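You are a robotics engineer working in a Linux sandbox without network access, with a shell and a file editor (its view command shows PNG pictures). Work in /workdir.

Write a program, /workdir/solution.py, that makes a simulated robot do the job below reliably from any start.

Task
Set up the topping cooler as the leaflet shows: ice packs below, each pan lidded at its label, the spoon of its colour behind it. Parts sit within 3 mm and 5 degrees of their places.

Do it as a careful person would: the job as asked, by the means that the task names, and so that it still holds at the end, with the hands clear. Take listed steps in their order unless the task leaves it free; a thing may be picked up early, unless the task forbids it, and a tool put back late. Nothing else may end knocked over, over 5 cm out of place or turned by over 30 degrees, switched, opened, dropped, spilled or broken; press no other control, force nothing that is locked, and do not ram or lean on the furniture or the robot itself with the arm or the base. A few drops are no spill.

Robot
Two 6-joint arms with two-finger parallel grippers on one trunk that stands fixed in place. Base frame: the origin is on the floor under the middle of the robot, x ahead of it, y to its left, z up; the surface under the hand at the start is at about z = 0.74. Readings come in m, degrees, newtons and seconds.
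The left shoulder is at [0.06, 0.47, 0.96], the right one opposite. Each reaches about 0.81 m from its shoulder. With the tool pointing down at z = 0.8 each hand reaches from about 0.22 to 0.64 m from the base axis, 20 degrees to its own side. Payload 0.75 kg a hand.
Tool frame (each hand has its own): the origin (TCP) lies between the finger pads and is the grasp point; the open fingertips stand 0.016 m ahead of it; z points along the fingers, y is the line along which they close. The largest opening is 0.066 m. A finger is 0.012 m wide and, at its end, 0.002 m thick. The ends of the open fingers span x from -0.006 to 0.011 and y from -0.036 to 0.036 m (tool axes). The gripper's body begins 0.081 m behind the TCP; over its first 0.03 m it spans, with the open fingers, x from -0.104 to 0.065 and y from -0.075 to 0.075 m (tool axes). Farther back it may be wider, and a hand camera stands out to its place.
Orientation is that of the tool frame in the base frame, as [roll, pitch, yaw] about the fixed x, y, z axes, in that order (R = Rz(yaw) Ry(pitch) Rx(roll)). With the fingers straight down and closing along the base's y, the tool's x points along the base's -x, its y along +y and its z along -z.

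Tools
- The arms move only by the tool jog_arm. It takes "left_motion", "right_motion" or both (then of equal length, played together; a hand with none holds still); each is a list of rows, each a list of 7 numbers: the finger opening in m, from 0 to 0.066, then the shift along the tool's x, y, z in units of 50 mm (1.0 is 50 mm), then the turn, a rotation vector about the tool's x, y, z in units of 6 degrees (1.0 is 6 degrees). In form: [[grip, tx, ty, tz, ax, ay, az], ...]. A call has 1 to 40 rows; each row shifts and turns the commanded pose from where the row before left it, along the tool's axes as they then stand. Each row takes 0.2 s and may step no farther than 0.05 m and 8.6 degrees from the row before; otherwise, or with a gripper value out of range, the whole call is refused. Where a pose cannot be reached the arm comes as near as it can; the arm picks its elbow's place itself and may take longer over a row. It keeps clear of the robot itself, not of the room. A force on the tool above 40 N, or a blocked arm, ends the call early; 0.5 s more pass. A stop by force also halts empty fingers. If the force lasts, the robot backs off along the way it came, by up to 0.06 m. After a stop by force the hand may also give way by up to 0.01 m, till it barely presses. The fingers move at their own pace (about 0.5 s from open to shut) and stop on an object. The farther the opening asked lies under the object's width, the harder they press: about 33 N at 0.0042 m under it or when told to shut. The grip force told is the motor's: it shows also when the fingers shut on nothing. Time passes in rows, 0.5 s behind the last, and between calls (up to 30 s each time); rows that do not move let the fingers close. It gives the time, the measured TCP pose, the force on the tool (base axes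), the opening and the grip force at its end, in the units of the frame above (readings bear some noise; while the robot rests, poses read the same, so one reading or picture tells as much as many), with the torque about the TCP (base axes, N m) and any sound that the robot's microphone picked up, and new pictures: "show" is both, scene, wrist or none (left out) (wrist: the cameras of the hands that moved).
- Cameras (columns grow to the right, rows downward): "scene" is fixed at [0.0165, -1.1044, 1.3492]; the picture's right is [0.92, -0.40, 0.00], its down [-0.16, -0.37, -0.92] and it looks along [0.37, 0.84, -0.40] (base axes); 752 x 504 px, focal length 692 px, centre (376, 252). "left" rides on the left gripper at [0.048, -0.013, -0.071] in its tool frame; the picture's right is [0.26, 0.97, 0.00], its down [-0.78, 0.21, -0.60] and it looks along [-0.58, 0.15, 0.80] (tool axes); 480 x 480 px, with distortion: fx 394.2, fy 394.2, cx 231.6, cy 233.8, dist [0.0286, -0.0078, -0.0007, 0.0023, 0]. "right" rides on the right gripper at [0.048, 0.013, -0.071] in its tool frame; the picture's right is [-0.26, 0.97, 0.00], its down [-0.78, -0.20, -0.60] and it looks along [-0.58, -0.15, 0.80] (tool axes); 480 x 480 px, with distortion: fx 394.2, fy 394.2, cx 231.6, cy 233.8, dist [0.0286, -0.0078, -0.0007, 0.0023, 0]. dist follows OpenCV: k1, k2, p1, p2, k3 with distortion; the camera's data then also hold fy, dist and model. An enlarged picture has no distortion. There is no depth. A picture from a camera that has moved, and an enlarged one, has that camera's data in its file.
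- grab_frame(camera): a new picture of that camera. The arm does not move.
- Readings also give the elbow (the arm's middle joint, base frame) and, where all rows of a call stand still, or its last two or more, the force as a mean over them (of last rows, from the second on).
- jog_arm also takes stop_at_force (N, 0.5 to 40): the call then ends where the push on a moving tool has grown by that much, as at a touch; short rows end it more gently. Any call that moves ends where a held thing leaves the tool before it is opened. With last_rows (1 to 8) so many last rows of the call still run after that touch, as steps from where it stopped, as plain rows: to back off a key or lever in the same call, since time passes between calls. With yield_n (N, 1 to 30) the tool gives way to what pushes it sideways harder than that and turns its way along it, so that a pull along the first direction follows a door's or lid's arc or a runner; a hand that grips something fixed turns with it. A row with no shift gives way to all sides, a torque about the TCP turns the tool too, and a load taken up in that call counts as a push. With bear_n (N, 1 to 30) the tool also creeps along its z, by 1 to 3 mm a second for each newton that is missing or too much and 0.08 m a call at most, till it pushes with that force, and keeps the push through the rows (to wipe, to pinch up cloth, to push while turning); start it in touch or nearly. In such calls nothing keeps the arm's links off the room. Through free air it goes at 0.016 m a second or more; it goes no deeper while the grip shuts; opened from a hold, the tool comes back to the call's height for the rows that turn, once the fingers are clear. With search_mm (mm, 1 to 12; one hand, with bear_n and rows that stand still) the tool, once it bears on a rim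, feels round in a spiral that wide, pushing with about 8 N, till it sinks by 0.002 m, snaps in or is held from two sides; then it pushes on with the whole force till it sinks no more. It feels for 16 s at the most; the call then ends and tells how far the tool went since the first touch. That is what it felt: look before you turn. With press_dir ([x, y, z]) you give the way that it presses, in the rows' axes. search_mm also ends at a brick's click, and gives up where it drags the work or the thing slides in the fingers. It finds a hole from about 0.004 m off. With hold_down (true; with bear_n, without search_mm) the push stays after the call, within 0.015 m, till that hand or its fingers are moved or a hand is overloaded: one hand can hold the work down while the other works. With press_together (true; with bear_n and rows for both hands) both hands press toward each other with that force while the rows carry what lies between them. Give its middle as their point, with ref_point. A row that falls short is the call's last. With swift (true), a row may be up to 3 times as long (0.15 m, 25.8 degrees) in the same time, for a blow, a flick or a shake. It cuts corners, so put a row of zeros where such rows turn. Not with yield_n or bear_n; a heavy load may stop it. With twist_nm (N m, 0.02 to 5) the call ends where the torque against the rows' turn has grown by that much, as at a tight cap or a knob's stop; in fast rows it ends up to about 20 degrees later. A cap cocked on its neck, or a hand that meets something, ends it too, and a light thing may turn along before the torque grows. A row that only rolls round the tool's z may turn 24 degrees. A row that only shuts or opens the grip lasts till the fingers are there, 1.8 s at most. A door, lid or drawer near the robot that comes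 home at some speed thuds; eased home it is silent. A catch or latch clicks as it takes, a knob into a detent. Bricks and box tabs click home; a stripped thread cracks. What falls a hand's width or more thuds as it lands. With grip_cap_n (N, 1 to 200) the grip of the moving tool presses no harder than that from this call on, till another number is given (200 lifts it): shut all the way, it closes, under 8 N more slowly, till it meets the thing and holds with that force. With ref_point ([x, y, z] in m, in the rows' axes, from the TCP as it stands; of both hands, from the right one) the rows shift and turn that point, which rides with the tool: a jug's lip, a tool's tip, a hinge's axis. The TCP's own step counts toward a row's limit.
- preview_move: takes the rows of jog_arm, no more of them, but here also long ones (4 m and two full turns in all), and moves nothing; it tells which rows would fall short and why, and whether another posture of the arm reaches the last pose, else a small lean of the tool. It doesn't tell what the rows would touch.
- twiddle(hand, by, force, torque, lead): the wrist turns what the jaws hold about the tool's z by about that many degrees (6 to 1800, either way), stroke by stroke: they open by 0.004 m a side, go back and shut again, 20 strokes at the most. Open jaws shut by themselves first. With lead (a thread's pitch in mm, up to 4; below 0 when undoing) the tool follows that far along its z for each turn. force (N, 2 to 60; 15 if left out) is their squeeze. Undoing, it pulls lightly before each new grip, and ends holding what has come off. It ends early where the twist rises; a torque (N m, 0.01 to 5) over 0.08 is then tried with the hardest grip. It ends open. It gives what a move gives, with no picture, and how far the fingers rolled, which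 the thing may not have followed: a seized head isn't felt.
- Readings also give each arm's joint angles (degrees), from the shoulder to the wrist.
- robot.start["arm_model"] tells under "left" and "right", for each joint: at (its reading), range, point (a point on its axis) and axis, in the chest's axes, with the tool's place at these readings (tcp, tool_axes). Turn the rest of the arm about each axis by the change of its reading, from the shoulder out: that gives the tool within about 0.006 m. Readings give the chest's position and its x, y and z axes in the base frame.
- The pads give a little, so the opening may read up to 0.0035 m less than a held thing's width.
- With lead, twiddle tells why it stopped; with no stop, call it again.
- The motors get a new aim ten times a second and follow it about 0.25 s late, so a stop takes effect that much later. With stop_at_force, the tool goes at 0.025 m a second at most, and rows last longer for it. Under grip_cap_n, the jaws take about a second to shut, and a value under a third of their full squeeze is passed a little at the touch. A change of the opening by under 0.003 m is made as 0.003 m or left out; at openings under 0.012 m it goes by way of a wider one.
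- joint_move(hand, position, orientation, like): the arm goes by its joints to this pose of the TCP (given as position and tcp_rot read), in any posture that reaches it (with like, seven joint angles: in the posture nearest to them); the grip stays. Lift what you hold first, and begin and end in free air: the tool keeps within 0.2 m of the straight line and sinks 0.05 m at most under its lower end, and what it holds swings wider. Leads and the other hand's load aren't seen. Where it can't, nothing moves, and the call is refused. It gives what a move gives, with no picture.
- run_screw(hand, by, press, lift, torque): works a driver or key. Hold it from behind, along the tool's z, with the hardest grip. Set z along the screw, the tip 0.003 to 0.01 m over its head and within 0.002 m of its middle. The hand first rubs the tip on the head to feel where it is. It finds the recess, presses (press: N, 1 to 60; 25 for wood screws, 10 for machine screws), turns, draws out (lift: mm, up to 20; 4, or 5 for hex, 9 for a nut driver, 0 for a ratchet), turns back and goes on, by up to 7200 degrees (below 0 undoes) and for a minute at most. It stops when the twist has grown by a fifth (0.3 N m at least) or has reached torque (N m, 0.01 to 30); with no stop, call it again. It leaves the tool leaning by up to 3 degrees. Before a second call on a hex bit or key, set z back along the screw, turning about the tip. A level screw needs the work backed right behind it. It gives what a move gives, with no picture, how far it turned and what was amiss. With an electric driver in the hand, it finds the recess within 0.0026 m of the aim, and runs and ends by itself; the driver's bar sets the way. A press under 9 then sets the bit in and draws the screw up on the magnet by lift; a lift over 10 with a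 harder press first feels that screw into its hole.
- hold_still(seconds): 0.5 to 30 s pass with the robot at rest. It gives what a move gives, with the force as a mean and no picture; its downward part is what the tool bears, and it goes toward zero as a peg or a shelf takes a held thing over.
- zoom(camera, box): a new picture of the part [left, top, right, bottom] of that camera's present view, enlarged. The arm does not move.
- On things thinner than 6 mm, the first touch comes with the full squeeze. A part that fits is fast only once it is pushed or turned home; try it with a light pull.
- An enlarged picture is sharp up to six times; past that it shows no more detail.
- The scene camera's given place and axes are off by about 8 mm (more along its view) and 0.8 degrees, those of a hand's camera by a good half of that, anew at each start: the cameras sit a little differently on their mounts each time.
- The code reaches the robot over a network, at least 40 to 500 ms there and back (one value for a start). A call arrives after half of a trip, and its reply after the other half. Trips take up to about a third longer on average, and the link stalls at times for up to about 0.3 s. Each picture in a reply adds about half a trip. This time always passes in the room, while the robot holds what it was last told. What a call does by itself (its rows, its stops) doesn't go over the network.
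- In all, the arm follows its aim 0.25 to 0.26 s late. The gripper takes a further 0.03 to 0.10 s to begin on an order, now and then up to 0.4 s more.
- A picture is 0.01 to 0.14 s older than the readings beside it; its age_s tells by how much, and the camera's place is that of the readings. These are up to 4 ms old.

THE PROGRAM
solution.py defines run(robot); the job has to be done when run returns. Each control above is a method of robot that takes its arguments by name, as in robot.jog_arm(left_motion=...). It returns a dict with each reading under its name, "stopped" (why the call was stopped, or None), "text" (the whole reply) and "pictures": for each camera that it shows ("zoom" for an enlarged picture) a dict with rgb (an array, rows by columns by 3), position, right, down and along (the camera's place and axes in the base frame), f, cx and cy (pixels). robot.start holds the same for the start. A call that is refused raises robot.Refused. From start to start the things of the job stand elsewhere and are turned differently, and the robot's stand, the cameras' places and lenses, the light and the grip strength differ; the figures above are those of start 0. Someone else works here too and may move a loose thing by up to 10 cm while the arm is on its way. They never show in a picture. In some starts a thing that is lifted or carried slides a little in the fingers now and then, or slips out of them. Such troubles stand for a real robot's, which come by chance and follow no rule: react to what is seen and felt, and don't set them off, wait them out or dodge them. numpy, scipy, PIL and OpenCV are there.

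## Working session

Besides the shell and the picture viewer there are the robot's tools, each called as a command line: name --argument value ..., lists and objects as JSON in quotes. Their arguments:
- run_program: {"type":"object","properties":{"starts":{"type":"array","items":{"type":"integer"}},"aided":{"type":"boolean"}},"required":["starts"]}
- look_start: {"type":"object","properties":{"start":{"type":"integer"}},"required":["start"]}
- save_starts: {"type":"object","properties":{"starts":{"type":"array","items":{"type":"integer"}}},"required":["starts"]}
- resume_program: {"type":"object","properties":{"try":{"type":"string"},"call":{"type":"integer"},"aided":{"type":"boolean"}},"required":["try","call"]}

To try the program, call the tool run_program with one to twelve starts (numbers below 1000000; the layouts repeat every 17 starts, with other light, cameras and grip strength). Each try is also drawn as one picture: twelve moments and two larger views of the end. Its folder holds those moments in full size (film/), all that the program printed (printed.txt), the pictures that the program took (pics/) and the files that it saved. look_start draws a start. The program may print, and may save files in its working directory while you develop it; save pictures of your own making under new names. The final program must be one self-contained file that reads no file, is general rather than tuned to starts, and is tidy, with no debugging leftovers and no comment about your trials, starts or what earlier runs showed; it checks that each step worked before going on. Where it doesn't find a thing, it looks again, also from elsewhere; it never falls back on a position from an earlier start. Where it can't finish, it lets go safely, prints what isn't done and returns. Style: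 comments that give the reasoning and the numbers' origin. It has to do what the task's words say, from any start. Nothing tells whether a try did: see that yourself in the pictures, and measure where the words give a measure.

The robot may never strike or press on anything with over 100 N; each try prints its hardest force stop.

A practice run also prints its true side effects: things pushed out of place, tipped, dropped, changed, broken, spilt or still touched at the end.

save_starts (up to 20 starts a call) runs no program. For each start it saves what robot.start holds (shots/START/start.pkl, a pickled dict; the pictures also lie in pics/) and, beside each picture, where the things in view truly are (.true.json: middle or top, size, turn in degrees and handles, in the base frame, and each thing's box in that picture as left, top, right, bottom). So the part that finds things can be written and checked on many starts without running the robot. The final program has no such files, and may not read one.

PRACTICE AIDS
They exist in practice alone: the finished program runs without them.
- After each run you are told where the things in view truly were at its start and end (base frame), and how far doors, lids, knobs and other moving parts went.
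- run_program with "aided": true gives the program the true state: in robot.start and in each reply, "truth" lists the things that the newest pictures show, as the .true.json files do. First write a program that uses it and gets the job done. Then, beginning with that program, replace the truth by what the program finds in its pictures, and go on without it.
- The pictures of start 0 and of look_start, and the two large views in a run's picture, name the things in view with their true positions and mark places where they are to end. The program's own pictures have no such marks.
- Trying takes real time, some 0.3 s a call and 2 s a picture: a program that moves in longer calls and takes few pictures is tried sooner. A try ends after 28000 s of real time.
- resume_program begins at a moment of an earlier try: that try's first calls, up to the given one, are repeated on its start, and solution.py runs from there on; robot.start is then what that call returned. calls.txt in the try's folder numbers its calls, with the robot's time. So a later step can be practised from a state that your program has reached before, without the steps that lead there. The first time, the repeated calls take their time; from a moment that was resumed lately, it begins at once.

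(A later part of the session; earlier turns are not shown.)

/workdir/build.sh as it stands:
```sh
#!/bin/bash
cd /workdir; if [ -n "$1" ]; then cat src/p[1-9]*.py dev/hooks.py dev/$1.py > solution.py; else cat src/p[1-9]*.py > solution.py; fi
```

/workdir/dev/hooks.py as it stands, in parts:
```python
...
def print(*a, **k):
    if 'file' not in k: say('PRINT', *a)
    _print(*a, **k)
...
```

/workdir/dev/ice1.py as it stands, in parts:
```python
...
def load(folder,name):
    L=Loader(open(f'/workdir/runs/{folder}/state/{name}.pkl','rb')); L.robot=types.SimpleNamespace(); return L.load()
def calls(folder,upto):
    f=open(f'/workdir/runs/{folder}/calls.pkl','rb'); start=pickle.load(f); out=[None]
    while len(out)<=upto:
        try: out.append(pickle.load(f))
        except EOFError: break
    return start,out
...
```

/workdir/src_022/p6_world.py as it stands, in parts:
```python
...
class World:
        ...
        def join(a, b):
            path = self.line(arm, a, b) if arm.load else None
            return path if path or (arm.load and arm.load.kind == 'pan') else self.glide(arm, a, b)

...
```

View /workdir/runs/043_start133/film.png

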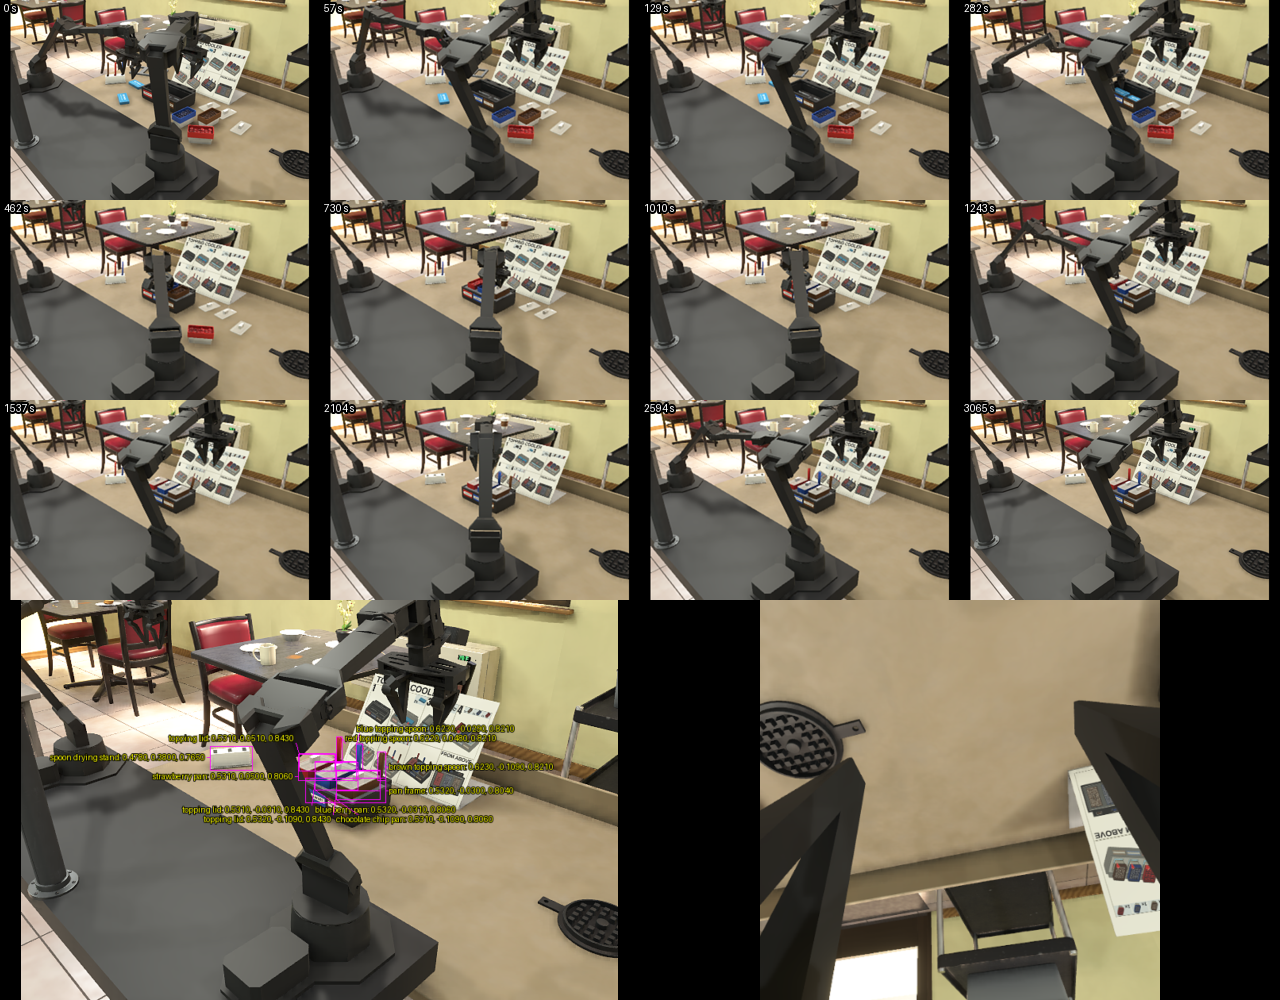

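```bash
cd /workdir && for r in 036 040 041 042 043; do echo "== $r"; cat runs/${r}_start*/printed.txt | grep -a "trying again\|Not done\|Giving" | sed 's/row [0-9]*/row/g; s/short by.*//; s/\(red\|blue\|brown\) //' | grep -av "is not where" | sort | uniq -c; done; ls runs/043_start133/pics | tail -8; cat dev/after2.py | head -40
```

```text
== 036
      1 Giving up: the arms cannot be calibrated on the cooler
      1 Not done: nothing has been put into the cooler
      1 something is in the way of the left hand; trying again
      1 the left arm is at the end of its reach; trying again
      2 the pan has slipped out of the fingers; trying again
      2 the spoon does not show in the fingers; trying again
== 040
      4 something is in the way of the left hand; trying again
      4 something is in the way of the right hand; trying again
      2 the ice pack does not show in the fingers; trying again
      1 the left arm was stopped (row (row: the arm can't take that pose from this posture; 
      1 the left arm was stopped (stopped in row (left hand): the force on the tool passed its limit at 44 N (the readings are from after the stop); the commanded pose is now the measuone); trying again
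      2 the lid has slipped out of the fingers; trying again
      1 the right arm was stopped (row (row: the arm is stretched; 
== 041
      1 Not done, as they are not in their places: pan
      2 something is in the way of the right hand; trying again
      1 the left arm was stopped (row (row: the arm can't take that pose from this posture; 
      1 the lid has slipped out of the fingers; trying again
== 042
      1 Giving up: no hand can take the pan
      1 Not done, as they are not in their places: pan, red pan, lid, lid, lid, brown spoon, blue spoon, red spoon
      1 something is in the way of the right hand; trying again
      2 the pan has slipped out of the fingers; trying again
      7 the pan was missed by the fingers; trying again
      1 the right arm was stopped (row (row: the arm can't take that pose from this posture; 
== 043
      1 Not done, as they are not in their places: spoon
      1 something is in the way of the left hand; trying again
      2 the ice pack has slipped out of the fingers; trying again
      1 the left arm is at the end of its reach; trying again
      2 the left arm was stopped (row (row: the arm can't take that pose from this posture; 
      1 the left arm was stopped (row (row: the arm is stretched; 
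      2 the pan has slipped out of the fingers; trying again
      1 the right arm is at the end of its reach; trying again
      1 the spoon has slipped out of the fingers; trying again
987_right.json
987_right.png
989_right.json
989_right.png
994_right.json
994_right.png
997_right.json
997_right.png
from after import *
def pics2(folder,C):
    for f in sorted(glob.glob(folder+'/pics/*_[lr]*.json'),key=lambda f:int(os.path.basename(f).split('_')[0])):
        p=json.load(open(f));n,cam=os.path.basename(f)[:-5].split('_')
        q=apply(inv(camera_pose(p)),apply(C,UP*RIM*MM))
        if 100<int(n)<620 and abs(q[2]-0.28)<0.03 and np.linalg.norm(q[:2])<0.1 and p['position'][2]>1.0:
            p['rgb']=cv2.imread(f[:-4]+'png')[...,::-1].copy();yield int(n),cam,p
def one(s):
    c=COOLERS[s];C=on_table(c[0]*MM,c[1]*MM,c[2]*DEG);out=[];ims=[]
    for n,cam,p in pics2(f'/workdir/runs/040_start{s}',C):
        o=look(p,cam,C,2)
        if o and all(x is not None for x in o): out.append(f'   {n}{cam[0]} {show(o)}');ims.append(cv2.putText(p['rgb'].copy(),f'{s}:{n}',(5,30),0,1,(255,255,0),2))
    return f'{s}\n'+'\n'.join(out),ims
with Pool(2) as P:
    A=[]
    for t,ims in P.imap(one,[113,118,120,121,122]): print(t,flush=True);A+=(ims[:3]+[np.zeros((480,480,3))]*3)[:3]
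save([cv2.resize(np.float32(i),(300,300),interpolation=cv2.INTER_AREA) for i in A],'ice40.png',6)
```

```bash
cd /workdir && cat src/p5_arm.py | sed -n 1,225p
```

```text
# ---------------------------------------------------------------------------- one arm

Reading = namedtuple('Reading', 'joints opening')


class Arm:
    """Kinematics, body and control of one arm.

    Joints: waist, shoulder, elbow, forearm roll, wrist pitch, wrist roll.  'Read' angles are what
    the motors tell; true angles add an offset that is fixed for a start and a small sway that
    changes as the arm moves.
    """

    UPPER, FORE, HAND = np.array([0.05955, 0, 0.3]), 0.3, 0.2       # link lengths of the arm model
    # The joints' ranges less a reserve for their lag.  The elbow is straight at 11 degrees; under
    # 30 the height of the hand can no longer be controlled to a few mm.
    LOW = np.array([-170, -98, 30, -170, -100, -170]) * DEG
    HIGH = np.array([170, 68.5, 170, 170, 122, 170]) * DEG
    SPARE = np.array([3, 3, 14, 3, 3, 3]) * DEG     # by how much they may be passed on the way
    OFFSET = np.array([0.7, 0.8, 0.8, 3.5, 3.5, 4.0]) * DEG
    SWAY = np.array([0.06, 0.08, 0.1, 0.17, 0.17, 0.17]) * DEG
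    FINE = np.array([0.03, 0.04, 0.06, 0.1, 0.1, 0.15]) * DEG       # worth 0.3 mm at the part
    SCATTER = np.diag(sigmas(0.2, 0.04) ** 2)       # between a reading and a picture's pose, at rest

    def __init__(self, robot, belief, name):
        self.robot, self.belief, self.name = robot, belief, name
        self.side = 1 if name == 'left' else -1
        self.shoulder = np.array([0.06, 0.47 * self.side, 0.96])
        self.offset = belief.new(np.zeros(6), self.OFFSET)
        self.sway = belief.new(np.zeros(6), self.SWAY)
        self.read, self.joints, self.skins = None, None, {}
        self.sense, self.bias = np.zeros((2, 6))
        self.fix, self.fix_cov = np.zeros(12), np.diag(np.r_[sigmas(1.5, 0.15), sigmas(1, 0.15)] ** 2)
        self.note(robot.start)
        # The camera's given place on the hand, and its true one, which is off most along the view.
        self.given_mount = inv(self.read) @ camera_pose(robot.start['pictures'][name])
        self.mount = belief.new(self.given_mount, sigmas(np.array([3, 3, 6]), 0.45))
        self.command, self.synced = self.fk(self.joints), False
        self.order, self.load, self.grip = OPEN, None, None     # opening asked for, thing held, and how

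    # ---- geometry

    def frames(self, q):
        """Poses of the upper arm, the forearm and the tool."""
        upper = pose(self.shoulder, rot_z(q[0]) @ rot_y(q[1]))
        fore = upper @ pose(self.UPPER, rot_y(q[2]))
        R = fore[:3, :3] @ rot_z(q[3]) @ rot_y(q[4]) @ rot_z(q[5])
        return upper, fore, pose(fore[:3, 3] + fore[:3, 2] * self.FORE + R[:, 2] * self.HAND, R)

    def fk(self, q):
        return self.frames(q)[2]

    def wrist(self, T):
        """The wrist's place, from the shoulder."""
        return T[:3, 3] - self.HAND * T[:3, 2] - self.shoulder

    def ik(self, T, bend):
        """Joint angles with the wrist bent down (1) or up (-1); None beyond the reach."""
        w, upper = self.wrist(T), np.linalg.norm(self.UPPER)
        d = np.linalg.norm(w)
        if not 0.05 < d < upper + self.FORE - 1e-4:
            return None
        waist, rise = np.arctan2(w[1], w[0]), np.arcsin(w[2] / d)
        at_shoulder = np.arccos((upper ** 2 + d * d - self.FORE ** 2) / (2 * upper * d))
        at_wrist = np.arccos((self.FORE ** 2 + d * d - upper ** 2) / (2 * self.FORE * d))
        shoulder = np.arctan2(self.UPPER[2], self.UPPER[0]) - rise - at_shoulder
        forearm = np.pi / 2 - rise + at_wrist
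        M = (rot_z(waist) @ rot_y(forearm)).T @ T[:3, :3]
        return np.array([waist, shoulder, forearm - shoulder, np.arctan2(bend * M[1, 2], bend * M[0, 2]),
                         bend * np.arccos(np.clip(M[2, 2], -1, 1)), np.arctan2(bend * M[2, 1], -bend * M[2, 0])])

    def allowed(self, q, excess=0.0):
        read = q - self.offset.value
        return bool((read > self.LOW - excess).all() and (read < self.HIGH + excess).all())

    def reach(self, T, bend):
        """Joint angles for working at T, or None.  A nearly straight wrist makes the rolls whirl."""
        q = self.ik(T, bend)
        return q if q is not None and self.allowed(q) and abs(q[4] - self.offset.value[4]) > 14 * DEG else None

    def finger_blocks(self, opening):
        blocks = [[[[finger_point(side, opening, depth, across, outer) for depth in span] for across in (-1, 1)]
                   for outer in (False, True)] for side in (-1, 1) for span in ((0, 14), (14, 46), (46, 62))]
        return list(np.array(blocks) * MM)

    def hand_blocks(self, opening):
        """Fingers, their carriages, the rail and its plate, the camera, the motor, the bracket
        opposite the camera, and the wrist."""
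        half, y = opening / MM / 2, -13 * self.side
        boxes = [((-24, half + 9, -76), (28, half + 24, -46)), ((-24, -half - 24, -76), (28, -half - 9, -46)),
                 ((-16, -76, -101), (24, 76, -76)), ((-30, -76, -102), (36, 76, -96)),
                 ((24, y - 13, -97), (67, y + 13, -69)), ((-30, -36, -150), (36, 36, -102)),
                 ((-108, -23, -145), (-30, 23, -99)), ((-30, -36, -225), (30, 36, -150))]
        return self.finger_blocks(opening) + [corners(*box) * MM for box in boxes]

    UPPER_BLOCK = corners((-40, -45, -30), (75, 45, 330)) * MM
    FORE_BLOCK = corners((-33, -38, -30), (33, 38, 310)) * MM
    FORE_SKIN = skin(FORE_BLOCK, 22 * MM)

    def blocks(self, q, opening):
        upper, fore, tool = self.frames(q)
        return ([apply(tool, b) for b in self.hand_blocks(opening)]
                + [apply(fore, self.FORE_BLOCK), apply(upper, self.UPPER_BLOCK)])

    def body(self, q, opening):
        """Points on hand and forearm, and the margin that each needs: none at the fingertips,
        whose place is known best, and up to 5 mm farther back."""
        key = round(opening / MM)
        if key not in self.skins:
            spacing = [8] * 6 + [14] * 6 + [20] * 2
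            points = np.concatenate([skin(b, s * MM) for b, s in zip(self.hand_blocks(key * MM), spacing)])
            margin = np.r_[np.clip((4 * MM - points[:, 2]) * 0.05, 0, 5 * MM), np.full(len(self.FORE_SKIN), 5 * MM)]
            self.skins[key] = points, margin
        points, margin = self.skins[key]
        _, fore, tool = self.frames(q)
        return np.r_[apply(tool, points), apply(fore, self.FORE_SKIN)], margin

    # ---- readings

    def note(self, reply):
        mirror = np.array([-self.side, 1, 1, -self.side, 1, -self.side])
        rough = np.array(reply[self.name + '_joint angles'])[[0, 1, 3, 4, 5, 6]] * mirror * DEG
        R = Rotation.from_euler('xyz', reply[self.name + '_tcp_rot'], degrees=True).as_matrix()
        self.read = pose(reply[self.name + '_position'], R)
        joints = self.refined(self.read @ twist(self.leverage() @ self.fix), rough)
        if self.joints is not None:
            self.unsettle(np.exp(-np.linalg.norm(joints - self.joints) / (40 * DEG)))
        self.joints, self.opening = joints, reply[self.name + '_gripper_width']

    def leverage(self):
        """How a small shift and turn of the base, and one of the tool, move the read pose."""
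        return np.c_[adjoint(inv(self.read)), np.eye(6)]

    def note_picture(self, picture):
        """The pose that comes with a picture is up to 3 mm off the read one, as if base and tool
        were a little displaced.  Things are measured from the pictures, so that displacement is
        learnt (as fix) and added to the readings."""
        T, J = camera_pose(picture) @ inv(self.given_mount), self.leverage()
        gain = self.fix_cov @ J.T @ np.linalg.inv(J @ self.fix_cov @ J.T + self.SCATTER)
        self.fix = self.fix + gain @ (between(self.read, T) - J @ self.fix)
        self.fix_cov = self.fix_cov - gain @ J @ self.fix_cov
        self.joints = self.refined(T, self.joints)

    def refined(self, T, rough):
        """The joint readings come in steps of 0.1 degree, a mm at the tool; the pose is finer."""
        fine = self.ik(T, np.sign(rough[4]))
        return fine if fine is not None and np.abs(fine - rough).max() < 2.5 * DEG else rough

    def unsettle(self, keep):
        self.sway.value = self.sway.value * keep
        self.belief.forget(self.sway, self.SWAY * np.sqrt(1 - keep ** 2), keep=keep)

    def true_joints(self, read=None):
        return (self.joints if read is None else read) + self.offset.value + self.sway.value

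    def tool(self, read=None):
        return self.fk(self.true_joints(read))

    def pose(self, readings=None):
        return self.tool(readings and readings[self.name].joints)

    def unknowns(self):
        return [self.offset, self.sway]

    def bend(self):
        return 1 if self.true_joints()[4] >= 0 else -1

    # ---- control

    def lag(self, q):
        """How far each joint's command must lead the joint.

        A joint sticks within a band that widens and sinks with the weight it carries, so the
        lead depends on the way it turns.  What this misses is learnt as bias.
        """
        _, fore, tool = self.frames(q)
        out = rot_z(q[0])[:, 0]
        elbow, wrist = (fore[:3, 3] - self.shoulder) @ out, self.wrist(tool) @ out
        hand = 0.063 * tool[:3, 2] @ out
        weight = np.array([0, 0.75 * elbow + 1.05 * wrist + hand, 1.05 * (wrist - elbow) + hand, 0, 0, 0])   # kg m
        band = np.array([0.27, 0, 0, 0.17, 0.12, 0.4]) + np.array([0, 1.17, 1.3, 0, 0, 0]) * np.abs(weight)
        return (self.sense * band - 1.88 * weight) * DEG + self.bias

    def rows_to(self, aim):
        """Rows from the present command to a new one, within a row's limits of 0.05 m and 8.6 degrees."""
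        step = between(self.command, aim)
        n = int(max(np.linalg.norm(step[:3]) / 0.045, np.linalg.norm(step[3:]) / (8 * DEG))) + 1
        self.command = aim
        return [[self.order, *(rot(step[3:] * k / n).T @ step[:3] / n / 0.05), *(step[3:] / n / (6 * DEG))]
                for k in range(n)]

    def rows_along(self, path):
        error, turning_point, rows = self.offset.value + self.sway.value, self.true_joints(), []
        for q in path:
            turned = np.abs(q - turning_point) > self.FINE
            self.sense = np.where(turned, np.sign(q - turning_point), self.sense)
            turning_point = np.where(turned, q, turning_point)
            rows += self.rows_to(self.fk(q - error + self.lag(q)))
        return rows

    def learn(self, goal, gain):
        """Correct the lead by a share of what is missing at the goal."""
        missing = np.clip(goal - self.true_joints(), -1.5 * DEG, 1.5 * DEG)
        self.bias = np.clip(self.bias + gain * missing, -3 * DEG, 3 * DEG)

    def marks(self):
        """The points, in tool axes, whose places count: the load's corners, else the fingertips."""
        if self.load:
            return apply(self.load.estimate.value, self.load.shape.corners)
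        return np.array([[0, -self.opening / 2, 16 * MM], [0, self.opening / 2, 16 * MM]])

    def miss(self, T, q):
        """For each mark, the way from posture q to the tool pose T.  Height counts half, as the
        parts' play is sideways."""
        return (apply(T, self.marks()) - apply(self.fk(q), self.marks())) * (1, 1, 0.5)

    def corrected(self, T):
        """The posture that brings the marks to T with little turning.  Each turn brings new scatter,
        so one that moves the marks by under 20 mm a radian is not worth making."""
        q = self.true_joints()
        miss = self.miss(T, q)
        J = np.array([(miss - self.miss(T, q + d)).ravel() / 1e-5 for d in np.eye(6) * 1e-5])
        return q + np.linalg.solve(J @ J.T + len(miss) * 0.02 ** 2 * np.eye(6), J @ miss.ravel())
```

```bash
cd /workdir && cat dev/after.py; python3 - <<'E'
import glob,json,os,numpy as np
T={int(l.split()[0]):float(l.split()[1]) for l in open('runs/043_start133/calls.txt') if l.split()[0].isdigit()}
fs=sorted(glob.glob('runs/043_start133/pics/*_[lr]*.json'),key=lambda f:int(os.path.basename(f).split('_')[0]))
print(len(fs), json.load(open(fs[-1])).keys())
out=[]
for f in fs:
    n,c=os.path.basename(f)[:-5].split('_'); n=int(n)
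    if T.get(n,0)<1200: continue
    p=json.load(open(f)); out.append(f"{n}{c[0]}@{T.get(n,0):.0f}:{np.round(np.array(p['position'])*100).astype(int).tolist()}".replace(' ',''))
print(' '.join(out))
E
```

```text
"""measures the parts against the cooler in a finished try's pictures from above (no calibration needed)"""
import os
os.environ['OMP_NUM_THREADS']=os.environ['OPENBLAS_NUM_THREADS']='1'
import lib
from lib import *
from multiprocessing import Pool
cv2.setNumThreads(1)
SEATS=[('ice pack',(WELL,-58,FLOOR),90),('ice pack',(WELL,58,FLOOR),90),('frame',(WELL,0,LEDGE),90)]+[(k,(x,y,z),0) for k,x,z in (('pan',WELL,LEDGE-22),('lid',WELL,LEDGE+32),('spoon',SLOTS,SLOT_FLOOR)) for y in (-79,0,79)]
def pics(folder,C):
    for f in sorted(glob.glob(folder+'/pics/*_[lr]*.json'),key=lambda f:int(os.path.basename(f).split('_')[0])):
        p=json.load(open(f));n,cam=os.path.basename(f)[:-5].split('_')
        q=apply(inv(camera_pose(p)),apply(C,UP*RIM*MM))
        if int(n)>100 and abs(q[2]-0.28)<0.025 and np.linalg.norm(q[:2])<0.075 and p['position'][2]>1.0:
            p['rgb']=cv2.imread(f[:-4]+'png')[...,::-1].copy();yield int(n),cam,p
def look(p,cam,C,count):
    W=World(Fake(S0));arm=W.arms[cam];arm.joints=arm.ik(camera_pose(p)@inv(arm.given_mount),1);arm.opening=0.05
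    o=W.other(arm);o.joints=o.ik(pose((0.35,0.6*o.side,1.05),lean(0,0)),1)
    v=View(p,cam,W.readings());c=W.add('cooler',None,C,standing(1,.3));parts=[]
    for k,xyz,yaw in SEATS[:count]:
        seat=pose(np.array(xyz)*MM,rot_z(yaw*DEG));t=W.add(k,'red' if k in('pan','spoon') else None,C@seat,sigmas(1,1));W.hand_over(t,c,sigmas(.1,.1));parts.append((t,seat))
    f=W.fit(v,c,True,fit_widely)
    if not f or f.support<0.4: return None
    v.depth=None;W.fit(v,c,True);out=[]
    for t,seat in parts[::-1]:
        ok=measure(W,[v],t,doubts_in_holder(t,1)[0]);T=inv(c.pose())@t.pose()
        out.append(((apply(T,t.shape.middle)-apply(seat,t.shape.middle))[:2]/MM,apart(seat,T)[1]/DEG) if ok else None)
    return out[::-1]
S0=shot(0)
def show(o): return ' '.join('-' if x is None else f'({x[0][0]:.1f},{x[0][1]:.1f};{x[1]:.1f})' for x in o)
def ice(a):
    run,s,c=a;C=on_table(c[0]*MM,c[1]*MM,c[2]*DEG);res=[]
    for n,cam,p in itertools.islice(pics(f'/workdir/runs/{run}_start{s}',C),7):
        o=look(p,cam,C,3)
        if o and all(x is not None for x in o): return f'{s} picture {n} with the frame in: {show(o)}'
    return f'{s} none'
COOLERS={112:(544,-30,0),113:(530,30,-.6),114:(544,120,0),115:(522,84,-15),116:(544,-30,0),117:(544,120,0),118:(540,-34,0),119:(522,83,-15),120:(544,-30,0),121:(534,61,8.6),122:(559,81,-19.4),123:(544,120,0)}
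if __name__=='__main__':
    with Pool(2) as P:
        for s in P.imap(ice,[('040',s,c) for s,c in COOLERS.items()]): print(s,flush=True)
    C=on_table(.544,-.03,0)
    for n,cam,p in pics('/workdir/runs/040_start120',C):
        o=look(p,cam,C,9);print(n,cam[0],o and show(o[2:]))
398 dict_keys(['position', 'right', 'down', 'along', 'f', 'cx', 'cy', 'fy', 'dist', 'model', 'age_s'])
851l@1212:[54,5,94] 859l@1227:[54,2,108] 864l@1230:[52,5,101] 867l@1233:[52,5,97] 872l@1237:[52,5,95] 878l@1242:[52,5,97] 880l@1244:[52,5,97] 884l@1248:[52,5,96] 891l@1254:[52,5,95] 895l@1256:[52,5,95] 903l@1272:[54,2,109] 908l@1287:[50,6,100] 911l@1290:[50,5,97] 915l@1293:[50,5,95] 919l@1298:[50,5,97] 921l@1307:[50,5,97] 929l@1315:[50,5,95] 944l@1348:[50,5,95] 947l@1350:[50,5,95] 955l@1357:[55,3,109] 959l@1360:[40,43,99] 965l@1366:[40,43,96] 970l@1372:[40,43,93] 973l@1375:[40,43,101] 975l@1377:[36,7,84] 983l@1383:[36,7,86] 987r@1386:[35,14,90] 989r@1388:[36,13,86] 994r@1392:[36,13,84] 997r@1395:[36,13,87] 1000r@1399:[53,-9,97] 1005r@1410:[53,-8,96] 1035r@1494:[52,-8,90] 1042r@1537:[52,-8,90] 1049r@1547:[52,-8,90] 1058r@1555:[36,-2,103] 1063l@1560:[26,37,115] 1065l@1563:[43,33,110] 1067l@1574:[32,16,109] 1069l@1575:[26,16,113] 1071l@1577:[54,2,108] 1074r@1580:[27,-37,115] 1076r@1584:[44,-33,110] 1078r@1589:[33,-16,109] 1080r@1591:[25,-16,112] 1082r@1597:[57,-7,108] 1087l@1608:[57,4,112] 1090l@1612:[46,-5,112] 1093r@1617:[52,-9,109] 1096r@1623:[63,-17,110] 1101r@1636:[63,-17,101] 1106r@1642:[64,-17,97] 1115r@1684:[64,-17,95] 1122r@1729:[62,-17,102] 1125r@1736:[31,-5,81] 1134r@1744:[31,-5,85] 1137r@1754:[32,-5,83] 1140r@1756:[32,-6,84] 1142r@1759:[32,-6,80] 1145l@1762:[27,37,115] 1147l@1764:[43,33,110] 1149l@1764:[32,16,109] 1151l@1767:[25,16,112] 1154l@1770:[54,2,108] 1158r@1774:[27,-37,115]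 1160r@1776:[43,-33,110] 1162r@1778:[33,-16,110] 1164r@1779:[25,-16,112] 1166r@1781:[57,-7,108] 1170l@1785:[35,-15,108] 1173l@1787:[25,-10,107] 1176r@1788:[24,-29,107] 1178r@1791:[23,-10,107] 1183r@1800:[29,-15,90] 1186r@1809:[28,-14,87] 1192r@1813:[28,-15,84] 1195r@1816:[29,-15,87] 1198r@1817:[52,-9,96] 1207r@1825:[52,-8,94] 1223r@1847:[51,-8,87] 1230r@1866:[51,-8,87] 1233r@1868:[51,-8,87] 1242r@1885:[36,-1,102] 1247r@1897:[58,-12,103] 1250r@1906:[58,-12,99] 1257r@1913:[58,-11,97] 1261r@1916:[59,-11,105] 1263r@1918:[58,-11,104] 1267r@1929:[59,-11,103] 1274r@1935:[58,-11,97] 1283r@1943:[36,-2,102] 1288l@1948:[47,39,99] 1292l@1955:[47,38,96] 1295l@1962:[48,38,94] 1298l@1970:[48,38,101] 1300l@1971:[31,7,84] 1306l@1978:[31,7,86] 1311r@1993:[30,15,90] 1316r@1999:[31,15,86] 1322r@2003:[31,15,84] 1325r@2006:[31,15,87] 1328r@2009:[52,0,96] 1335r@2016:[52,-1,95] 1344r@2024:[52,-1,88] 1353r@2031:[36,-2,102] 1358l@2034:[47,40,101] 1361l@2038:[46,40,98] 1365l@2049:[46,40,95] 1368l@2052:[47,40,103] 1371l@2059:[58,5,104] 1380l@2074:[59,5,103] 1405l@2137:[58,5,97] 1412l@2181:[58,5,97] 1419l@2187:[58,5,98] 1428l@2194:[33,-3,99] 1432l@2197:[53,6,100] 1435l@2199:[52,5,97] 1439l@2203:[52,5,95] 1444l@2208:[27,37,115] 1446l@2216:[43,33,110] 1448l@2216:[32,16,109] 1450l@2227:[25,16,112] 1452l@2227:[54,2,108] 1455r@2244:[27,-37,115] 1457r@2244:[44,-33,110] 1460r@2258:[32,-16,109] 1462r@2259:[25,-16,113] 1464r@2267:[56,-8,109] 1468r@2270:[69,-21,104] 1471r@2272:[70,-35,106] 1475l@2274:[50,6,100] 1479l@2279:[50,5,97] 1485l@2284:[50,5,95] 1489l@2288:[50,5,97] 1491l@2289:[50,5,98] 1498l@2296:[50,5,96] 1503l@2300:[50,5,95] 1511l@2306:[33,-3,99] 1515l@2309:[52,6,100] 1520r@2316:[35,-1,102] 1525l@2331:[33,-3,99] 1529l@2344:[57,5,102] 1534l@2358:[57,5,99] 1538l@2367:[57,5,96] 1545l@2372:[57,5,104] 1547l@2375:[57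,5,104] 1555l@2379:[57,5,102] 1564l@2389:[57,5,96] 1571l@2401:[57,5,96] 1578l@2419:[57,5,97] 1587l@2427:[33,-3,99] 1592r@2431:[36,-1,102] 1596l@2434:[33,-3,99] 1601r@2439:[59,-11,103] 1604r@2441:[58,-11,99] 1608r@2444:[58,-11,97] 1612r@2448:[59,-11,104] 1614r@2450:[59,-11,104] 1619r@2455:[59,-11,103] 1626r@2462:[58,-11,97] 1635r@2472:[36,-2,103] 1640l@2475:[59,6,102] 1645l@2478:[58,5,99] 1653l@2486:[58,5,97] 1657l@2496:[58,5,104] 1659l@2504:[59,5,104] 1669l@2532:[59,5,103] 1703l@2561:[58,5,97] 1707l@2565:[58,5,97] 1714l@2573:[58,5,97] 1723l@2581:[33,-3,99] 1727r@2584:[35,-1,102] 1731l@2594:[33,-3,99] 1735l@2598:[57,5,102] 1739l@2607:[57,5,99] 1746l@2612:[57,5,96] 1750l@2615:[57,5,104] 1752l@2619:[57,5,104] 1758l@2623:[57,5,102] 1783l@2646:[57,5,96] 1790l@2654:[57,5,96] 1800l@2670:[33,-3,99] 1804l@2679:[59,5,102] 1811l@2694:[59,5,100] 1816l@2699:[59,5,97] 1820l@2701:[58,5,104] 1822l@2704:[59,5,104] 1832l@2713:[59,5,103] 1860l@2756:[58,5,97] 1869l@2764:[33,-3,99] 1873r@2768:[36,-2,102] 1877r@2772:[59,-11,102] 1880r@2774:[58,-11,99] 1886r@2778:[58,-11,97] 1891r@2783:[58,-11,104] 1893r@2785:[58,-11,105] 1900r@2791:[58,-11,103] 1909r@2806:[58,-11,97] 1919r@2843:[36,-2,101] 1924l@2856:[59,5,102] 1930l@2871:[58,5,99] 1942l@2882:[58,4,97] 1946l@2886:[58,5,104] 1948l@2888:[59,5,104] 1952l@2891:[59,5,103] 1967l@2905:[58,5,97] 1976l@2912:[32,-3,99] 1980r@2916:[36,-2,102] 1984l@2918:[32,-3,99] 1988l@2924:[53,6,100] 1992r@2933:[36,-1,102] 1997l@2943:[57,5,102] 2004l@2950:[57,5,98] 2011l@2963:[57,5,96] 2015l@2976:[57,5,104] 2017l@2983:[57,5,104] 2025l@2995:[57,5,102] 2038l@3007:[57,5,96] 2045l@3012:[57,5,96] 2052l@3018:[57,5,96] 2061l@3027:[33,-3,99] 2065l@3029:[52,5,101] 2070l@3037:[52,5,97] 2076l@3058:[52,5,95]
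```

```bash
cd /workdir && ./build.sh e8 && cat dev/sum.sh dev/bad.sh && cat dev/e8.py | head -90
```

```text
#!/bin/bash
for d in /workdir/runs/$1_start${2:-*}; do echo "=== $d"; grep -E "^LEG|OFF|FIND|FOUND|PRINT|STOPPED|SOUND|REFUSED|MOVED|END|Error" $d/log.txt | sed -E 's/ g=[0-9.]+//; s/ q=\[[^]]*\]//g; s/array//; s/  +/ /g; s/ call//; s/tilt=//g; s/ 0\.7[0-9]* *\]/]/g' | cut -c1-${3:-150}; done
#!/bin/bash
for d in /workdir/runs/$1_start${2:-*}; do echo "=== $d $(grep -c '^LEG' $d/log.txt) legs"; grep -E "FIND|FOUND|PRINT|STOPPED|SOUND|REFUSED|MOVED|END|Error" $d/log.txt | sed -E 's/array//; s/  +/ /g' | uniq -c | cut -c5-${3:-170} | head -${4:-14}; done
```

run_program --starts '[133,138,139,140]' --aided true

```text
start 133: the program ran to its end; ended at 1389 s after 924 calls; force stops 0; side effects: none; picture: runs/044_start133/film.png
truly, at the start (base frame, m): ice pack middle [0.364, 0.153, 0.75], turned -120.0 degrees; ice pack middle [0.537, 0.242, 0.75], turned -95.0 degrees; pan frame middle [0.739, 0.349, 0.746], turned 115.0 degrees; strawberry pan middle [0.369, -0.381, 0.77], turned -143.0 degrees; topping lid middle [0.633, -0.237, 0.753], turned -101.0 degrees; red topping spoon middle [0.483, 0.378, 0.81], turned -124.0 degrees; blueberry pan middle [0.424, -0.239, 0.77], turned -93.0 degrees; topping lid middle [0.633, -0.336, 0.753], turned -97.0 degrees; blue topping spoon middle [0.521, 0.353, 0.81], turned -124.0 degrees; chocolate chip pan middle [0.502, -0.329, 0.77], turned -93.0 degrees; topping lid middle [0.573, -0.459, 0.753], turned -87.0 degrees; brown topping spoon middle [0.446, 0.404, 0.81], turned -124.0 degrees; topping cooler middle [0.544, -0.03, 0.776], turned -90.0 degrees
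truly, at the end (base frame, m): pan frame middle [0.531, -0.03, 0.804], turned 90.0 degrees; strawberry pan middle [0.531, 0.05, 0.806], turned 90.0 degrees; topping lid middle [0.531, 0.05, 0.843], turned -90.0 degrees; red topping spoon middle [0.622, 0.049, 0.821], turned -90.0 degrees; blueberry pan middle [0.53, -0.03, 0.806], turned -89.0 degrees; topping lid middle [0.531, -0.03, 0.843], turned -90.0 degrees; blue topping spoon middle [0.622, -0.03, 0.821], turned -90.0 degrees; chocolate chip pan middle [0.532, -0.108, 0.806], turned -90.0 degrees; topping lid middle [0.532, -0.107, 0.843], turned 90.0 degrees; brown topping spoon middle [0.622, -0.108, 0.821], turned -90.0 degrees; spoon drying stand middle [0.475, 0.38, 0.765], turned -125.0 degrees

start 138: the program ran to its end; ended at 1322 s after 704 calls; force stops 0; side effects: none; picture: runs/044_start138/film.png
truly, at the start (base frame, m): ice pack middle [0.425, 0.281, 0.75], turned -107.0 degrees; ice pack middle [0.537, 0.322, 0.75], turned -119.0 degrees; pan frame middle [0.772, 0.393, 0.746], turned -6.0 degrees; strawberry pan middle [0.51, -0.355, 0.77], turned -89.0 degrees; topping lid middle [0.582, -0.131, 0.753], turned -116.0 degrees; red topping spoon middle [0.413, 0.44, 0.81], turned -86.0 degrees; blueberry pan middle [0.379, -0.051, 0.77], turned -88.0 degrees; topping lid middle [0.716, -0.238, 0.753], turned -88.0 degrees; blue topping spoon middle [0.458, 0.443, 0.81], turned -86.0 degrees; chocolate chip pan middle [0.406, -0.177, 0.77], turned -117.0 degrees; topping lid middle [0.652, -0.35, 0.753], turned -118.0 degrees; brown topping spoon middle [0.368, 0.436, 0.81], turned -86.0 degrees; topping cooler middle [0.544, 0.07, 0.776], turned -90.0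 degrees; spoon drying stand middle [0.409, 0.439, 0.765], turned -86.0 degrees
truly, at the end (base frame, m): pan frame middle [0.516, 0.067, 0.804], turned 97.0 degrees; strawberry pan middle [0.504, 0.147, 0.806], turned -82.0 degrees; topping lid middle [0.525, -0.011, 0.843], turned -82.0 degrees; red topping spoon middle [0.595, 0.158, 0.821], turned -82.0 degrees; blueberry pan middle [0.515, 0.068, 0.806], turned -82.0 degrees; topping lid middle [0.504, 0.146, 0.843], turned 98.0 degrees; blue topping spoon middle [0.606, 0.08, 0.821], turned -82.0 degrees; chocolate chip pan middle [0.526, -0.012, 0.806], turned -82.0 degrees; topping lid middle [0.515, 0.068, 0.843], turned -82.0 degrees; brown topping spoon middle [0.617, 0.002, 0.821], turned -82.0 degrees; spoon drying stand middle [0.409, 0.439, 0.765], turned -86.0 degrees

start 139: the program ran to its end; ended at 1907 s after 901 calls; force stops 0; side effects: none; picture: runs/044_start139/film.png
truly, at the start (base frame, m): ice pack middle [0.485, 0.28, 0.75], turned -107.0 degrees; ice pack middle [0.606, 0.285, 0.75], turned -109.0 degrees; pan frame middle [0.778, 0.402, 0.746], turned 83.0 degrees; strawberry pan middle [0.487, -0.325, 0.77], turned -109.0 degrees; topping lid middle [0.665, -0.133, 0.753], turned -77.0 degrees; red topping spoon middle [0.509, 0.443, 0.81], turned -124.0 degrees; blueberry pan middle [0.528, -0.13, 0.77], turned -84.0 degrees; topping lid middle [0.69, -0.227, 0.753], turned -90.0 degrees; blue topping spoon middle [0.546, 0.418, 0.81], turned -124.0 degrees; chocolate chip pan middle [0.555, -0.227, 0.77], turned -96.0 degrees; topping lid middle [0.764, -0.345, 0.753], turned -95.0 degrees; brown topping spoon middle [0.472, 0.469, 0.81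], turned -124.0 degrees; spoon drying stand middle [0.506, 0.446, 0.765], turned -124.0 degrees
truly, at the end (base frame, m): pan frame middle [0.546, 0.088, 0.804], turned 71.0 degrees; strawberry pan middle [0.573, 0.163, 0.806], turned -109.0 degrees; topping lid middle [0.521, 0.014, 0.843], turned -109.0 degrees; red topping spoon middle [0.659, 0.132, 0.821], turned -109.0 degrees; blueberry pan middle [0.546, 0.088, 0.806], turned 71.0 degrees; topping lid middle [0.547, 0.088, 0.843], turned 71.0 degrees; blue topping spoon middle [0.633, 0.058, 0.821], turned -109.0 degrees; chocolate chip pan middle [0.521, 0.013, 0.806], turned 71.0 degrees; topping lid middle [0.573, 0.163, 0.843], turned 71.0 degrees; brown topping spoon middle [0.608, -0.016, 0.821], turned -109.0 degrees; spoon drying stand middle [0.505, 0.445, 0.765], turned -124.0 degrees
the lid is not where it was; trying again

start 140: the program ran to its end; ended at 1242 s after 645 calls; force stops 0; side effects: none; picture: runs/044_start140/film.png
truly, at the start (base frame, m): ice pack middle [0.35, 0.244, 0.75], turned -14.0 degrees; ice pack middle [0.54, 0.345, 0.75], turned -68.0 degrees; pan frame middle [0.717, 0.484, 0.746], turned 98.0 degrees; strawberry pan middle [0.471, -0.262, 0.77], turned -87.0 degrees; topping lid middle [0.64, -0.085, 0.753], turned -90.0 degrees; red topping spoon middle [0.429, 0.478, 0.81], turned -103.0 degrees; blueberry pan middle [0.376, -0.073, 0.77], turned -112.0 degrees; topping lid middle [0.64, -0.176, 0.753], turned -87.0 degrees; blue topping spoon middle [0.473, 0.467, 0.81], turned -103.0 degrees; chocolate chip pan middle [0.512, -0.144, 0.77], turned -92.0 degrees; topping lid middle [0.7, -0.295, 0.753], turned -56.0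 degrees; brown topping spoon middle [0.385, 0.488, 0.81], turned -103.0 degrees; topping cooler middle [0.544, 0.12, 0.776], turned -90.0 degrees; spoon drying stand middle [0.425, 0.479, 0.765], turned -103.0 degrees
truly, at the end (base frame, m): pan frame middle [0.529, 0.121, 0.804], turned 90.0 degrees; strawberry pan middle [0.529, 0.199, 0.806], turned -90.0 degrees; topping lid middle [0.529, 0.042, 0.843], turned -90.0 degrees; red topping spoon middle [0.621, 0.199, 0.821], turned -90.0 degrees; blueberry pan middle [0.53, 0.12, 0.806], turned -90.0 degrees; topping lid middle [0.53, 0.119, 0.843], turned -90.0 degrees; blue topping spoon middle [0.621, 0.12, 0.821], turned -89.0 degrees; chocolate chip pan middle [0.529, 0.041, 0.806], turned -90.0 degrees; topping lid middle [0.529, 0.199, 0.843], turned 90.0 degrees; brown topping spoon middle [0.622, 0.042, 0.821], turned -90.0 degrees; spoon drying stand middle [0.42, 0.477, 0.765], turned -102.0 degrees
the red pan is not where it was; trying again
```

```bash
cd /workdir && cp dev/final_043.py solution.py && ls -d runs/044*
```

```text
runs/044_start133
runs/044_start138
runs/044_start139
runs/044_start140
```

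```bash
cd /workdir && cmp solution.py dev/final_043.py && echo "solution.py is the final build" ; dev/sum.sh 044 133 170 | grep -v "^FIND" | cut -c1-190 | tail -60; dev/bad.sh 044
```

```text
solution.py is the final build
LEG 287 t=493 red pan left at [0.301 0.001] c=0.3 20F -> seat [0.526 0.048] c=0.8 20F (0s)
 OFF left red pan [-1.8 -0.7 0. ] 0.1 TRUE (([ 0., -1., 0.]), 0.0, 0)
LEG 335 t=564 lid right at [ 0.568 -0.461] c=0.3 10F -> seat [ 0.525 -0.11 0.831] c=0.3 10F (0s)
 OFF right lid [ 1.2 1.5 -0.1] 0.4 TRUE (([1., 2., 0.]), 0.0, 0)
LEG 404 t=655 lid right at [ 0.628 -0.338] c=0.5 30F -> seat [ 0.525 -0.031 0.831] c=0.6 30F (0s)
 OFF right lid [ 0.1 -0.3 -0.2] 0.3 TRUE (([0., 0., 0.]), 0.0, 0)
LEG 447 t=715 lid right at [ 0.63 -0.239] c=0.3 20F -> spot [0.35 0.] c=0.3 20F (1s)
LEG 469 t=752 lid left at [0.351 0.] c=0.3 20F -> seat [0.526 0.048 0.831] c=0.9 20F (1s)
 OFF left lid [-1.3 1. -0. ] 0.3 TRUE (([-1., 1., 0.]), 0.0, 0)
LEG 523 t=827 lid left at [0.525 0.05 0.831] c=0.4 30F -> seat [0.526 0.048 0.831] c=0.4 30F (0s)
 OFF left lid [-0.6 0.4 0.1] 0.1 TRUE (([0., 1., 0.]), 0.0, 0)
LEG 578 t=894 brown spoon left at [0.438 0.405] c=2.0 65F -> spot [0.35 0.265] c=1.4 20 (3s)
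LEG 600 t=934 brown spoon right at [0.349 0.265] c=1.3 40F -> seat [ 0.616 -0.11] c=2.8 48 (0s)
 OFF right brown spoon [ 2.1 -10. -1.9] 11.1 TRUE (([ 2.1, -10. , -2. ]), 0.0, 12)
LEG 667 t=1017 brown spoon right at [ 0.614 -0.108] c=1.1 47F -> seat [ 0.616 -0.11] c=1.1 48F (0s)
 OFF right brown spoon [ 2.4 0.8 -0.2] 2.8 TRUE (([2.1, 1. , 0. ]), 0.0, 3)
LEG 713 t=1070 blue spoon left at [0.513 0.355] c=2.0 65F -> spot [0.3 0.265] c=1.4 20 (2s)
LEG 734 t=1112 blue spoon right at [0.3 0.265] c=0.8 30F -> seat [ 0.616 -0.031] c=4.4 58 (0s)
 OFF right blue spoon [ 2.5 0.2 -0.3] 3.0 TRUE (([2.1, 0. , 0. ]), 0.0, 3)
LEG 799 t=1194 red spoon left at [0.474 0.381] c=1.3 45F -> seat [0.616 0.048] c=2.3 48F (0s)
 OFF left red spoon [ 2. 0.4 -0.7] 2.4 TRUE (([2.1, 0. , 0. ]), 0.0, 3)
 OFF right ice pack [-0.7 0.8 -1.1] 1.4 TRUE (([0., 1., 0.]), 1.0, 0)
 OFF right ice pack [ 0.8 -1.4 -0.4] 0.4 TRUE (([ 1., -1., 0.]), 0.0, 0)
 OFF right frame [ 1. 0.3 -0.2] 0.2 TRUE (([1., 0., 0.]), 0.0, 0)
 OFF right brown pan [ 2.3 1.2 -0. ] 0.1 TRUE (([2., 1., 0.]), 0.0, 0)
 OFF right blue pan [-0.2 0.1 0.3] 0.6 TRUE (([0., 0., 0.]), 1.0, 0)
 OFF right red pan [ 0. -1.1 0.1] 0.3 TRUE (([1., 1., 0.]), 0.0, 0)
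 OFF right lid [ 1.7 1.8 -0.6] 0.3 TRUE (([2., 2., 0.]), 0.0, 0)
 OFF right lid [ 0.1 0.2 -0.3] 0.3 TRUE (([1., 0., 0.]), 0.0, 0)
 OFF right lid [ 0.5 0.5 -0.2] 0.3 TRUE (([1., 1., 0.]), 0.0, 0)
 OFF right brown spoon [ 2.3 0.7 -0.2] 3.3 TRUE (([2.1, 1. , 0. ]), 0.0, 3)
 OFF right blue spoon [ 2.3 0.1 -0.3] 3.1 TRUE (([2.1, 0. , 0. ]), 0.0, 3)
 OFF right red spoon [ 3.5 0.8 -1.1] 3.5 TRUE (([2.1, 0. , 0. ]), 0.0, 3)
LEG 850 t=1280 red spoon left at [0.616 0.048] c=2.7 47F -> seat [0.616 0.048] c=2.4 48F (0s)
 OFF left red spoon [ 2.1 -0.1 -0.5] 2.4 TRUE (([2.1, 0. , 0. ]), 0.0, 2)
 OFF right ice pack [-0.7 0.8 -1.1] 1.4 TRUE (([0., 1., 0.]), 1.0, 0)
 OFF right ice pack [ 0.8 -1.4 -0.4] 0.4 TRUE (([ 1., -1., 0.]), 0.0, 0)
 OFF right frame [ 0.9 0.2 -0.2] 0.3 TRUE (([1., 0., 0.]), 0.0, 0)
 OFF right brown pan [ 2.3 1.2 -0. ] 0.1 TRUE (([2., 1., 0.]), 0.0, 0)
 OFF right blue pan [-0.2 0.1 0.3] 0.7 TRUE (([0., 0., 0.]), 1.0, 0)
 OFF right red pan [ 0. -1.1 0.1] 0.3 TRUE (([1., 1., 0.]), 0.0, 0)
 OFF right lid [ 1.7 1.7 -0.6] 0.2 TRUE (([2., 2., 0.]), 0.0, 0)
 OFF right lid [ 0.1 0.2 -0.3] 0.3 TRUE (([1., 0., 0.]), 0.0, 0)
 OFF right lid [ 0.5 0.5 -0.2] 0.4 TRUE (([1., 1., 0.]), 0.0, 0)
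 OFF right brown spoon [ 2.3 0.7 -0.2] 3.7 TRUE (([2.1, 1. , 0. ]), 0.0, 3)
 OFF right blue spoon [ 2.3 0.1 -0.3] 3.3 TRUE (([2.1, 0. , 0. ]), 0.0, 3)
 OFF right red spoon [ 2.7 0.2 -0.7] 2.8 TRUE (([2.1, 0. , 0. ]), 0.0, 2)
 OFF left ice pack [-0.7 0.8 -1.1] 1.4 TRUE (([0., 1., 0.]), 1.0, 0)
 OFF left ice pack [ 0.8 -1.4 -0.4] 0.4 TRUE (([ 1., -1., 0.]), 0.0, 0)
 OFF left frame [ 1. 0.3 -0.2] 0.2 TRUE (([1., 0., 0.]), 0.0, 0)
 OFF left brown pan [ 2.4 1.2 -0. ] 0.1 TRUE (([2., 1., 0.]), 0.0, 0)
 OFF left blue pan [-0.2 0.1 0.3] 0.6 TRUE (([0., 0., 0.]), 1.0, 0)
 OFF left red pan [ 0. -1.1 0.1] 0.3 TRUE (([1., 1., 0.]), 0.0, 0)
 OFF left lid [ 1.6 1.9 -0.6] 0.4 TRUE (([2., 2., 0.]), 0.0, 0)
 OFF left lid [ 0.1 0.1 -0.3] 0.4 TRUE (([1., 0., 0.]), 0.0, 0)
 OFF left lid [ 0.6 0.5 -0.3] 0.3 TRUE (([1., 1., 0.]), 0.0, 0)
 OFF left brown spoon [ 2.2 0.8 -0.2] 3.9 TRUE (([2.1, 1. , 0. ]), 0.0, 3)
 OFF left blue spoon [ 2.2 0.1 -0.4] 3.2 TRUE (([2.1, 0. , 0. ]), 0.0, 3)
 OFF left red spoon [ 3.1 0. -1. ] 3.2 TRUE (([2.1, 0. , 0. ]), 0.0, 2)
END 924 1388.6 1733.7867379188538
=== /workdir/runs/044_start133 19 legs
  1 END 924 1388.6 1733.7867379188538
=== /workdir/runs/044_start138 19 legs
  1 END 704 1321.6 1548.4006366729736
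=== /workdir/runs/044_start139 26 legs
  1 PRINT the lid is not where it was; trying again
  1 FIND 499 lid [ 0.667 -0.139 0.74 ]
  1 FOUND 533 lid [ 0.587 -0.123 0.753] 13 [0.001 0. 1. ] None [([0.584, -0.118, 0.753], -77.0, 0), ([0.69, -0.227, 0.753], -90.0, 0), ([0.764, -0.345, 0.753], -95.0,
  1 END 901 1907.0 2144.1682472229004
=== /workdir/runs/044_start140 17 legs
  1 PRINT the red pan is not where it was; trying again
  1 FIND 251 red pan [ 0.472 -0.262 0.741]
  1 FOUND 287 red pan [ 0.377 -0.25 0.77 ] 3 [0.003 0.001 1. ] None [([0.378, -0.249, 0.77], -87.0, 0)] 137s
  1 END 645 1242.2 1440.3074340820312
```

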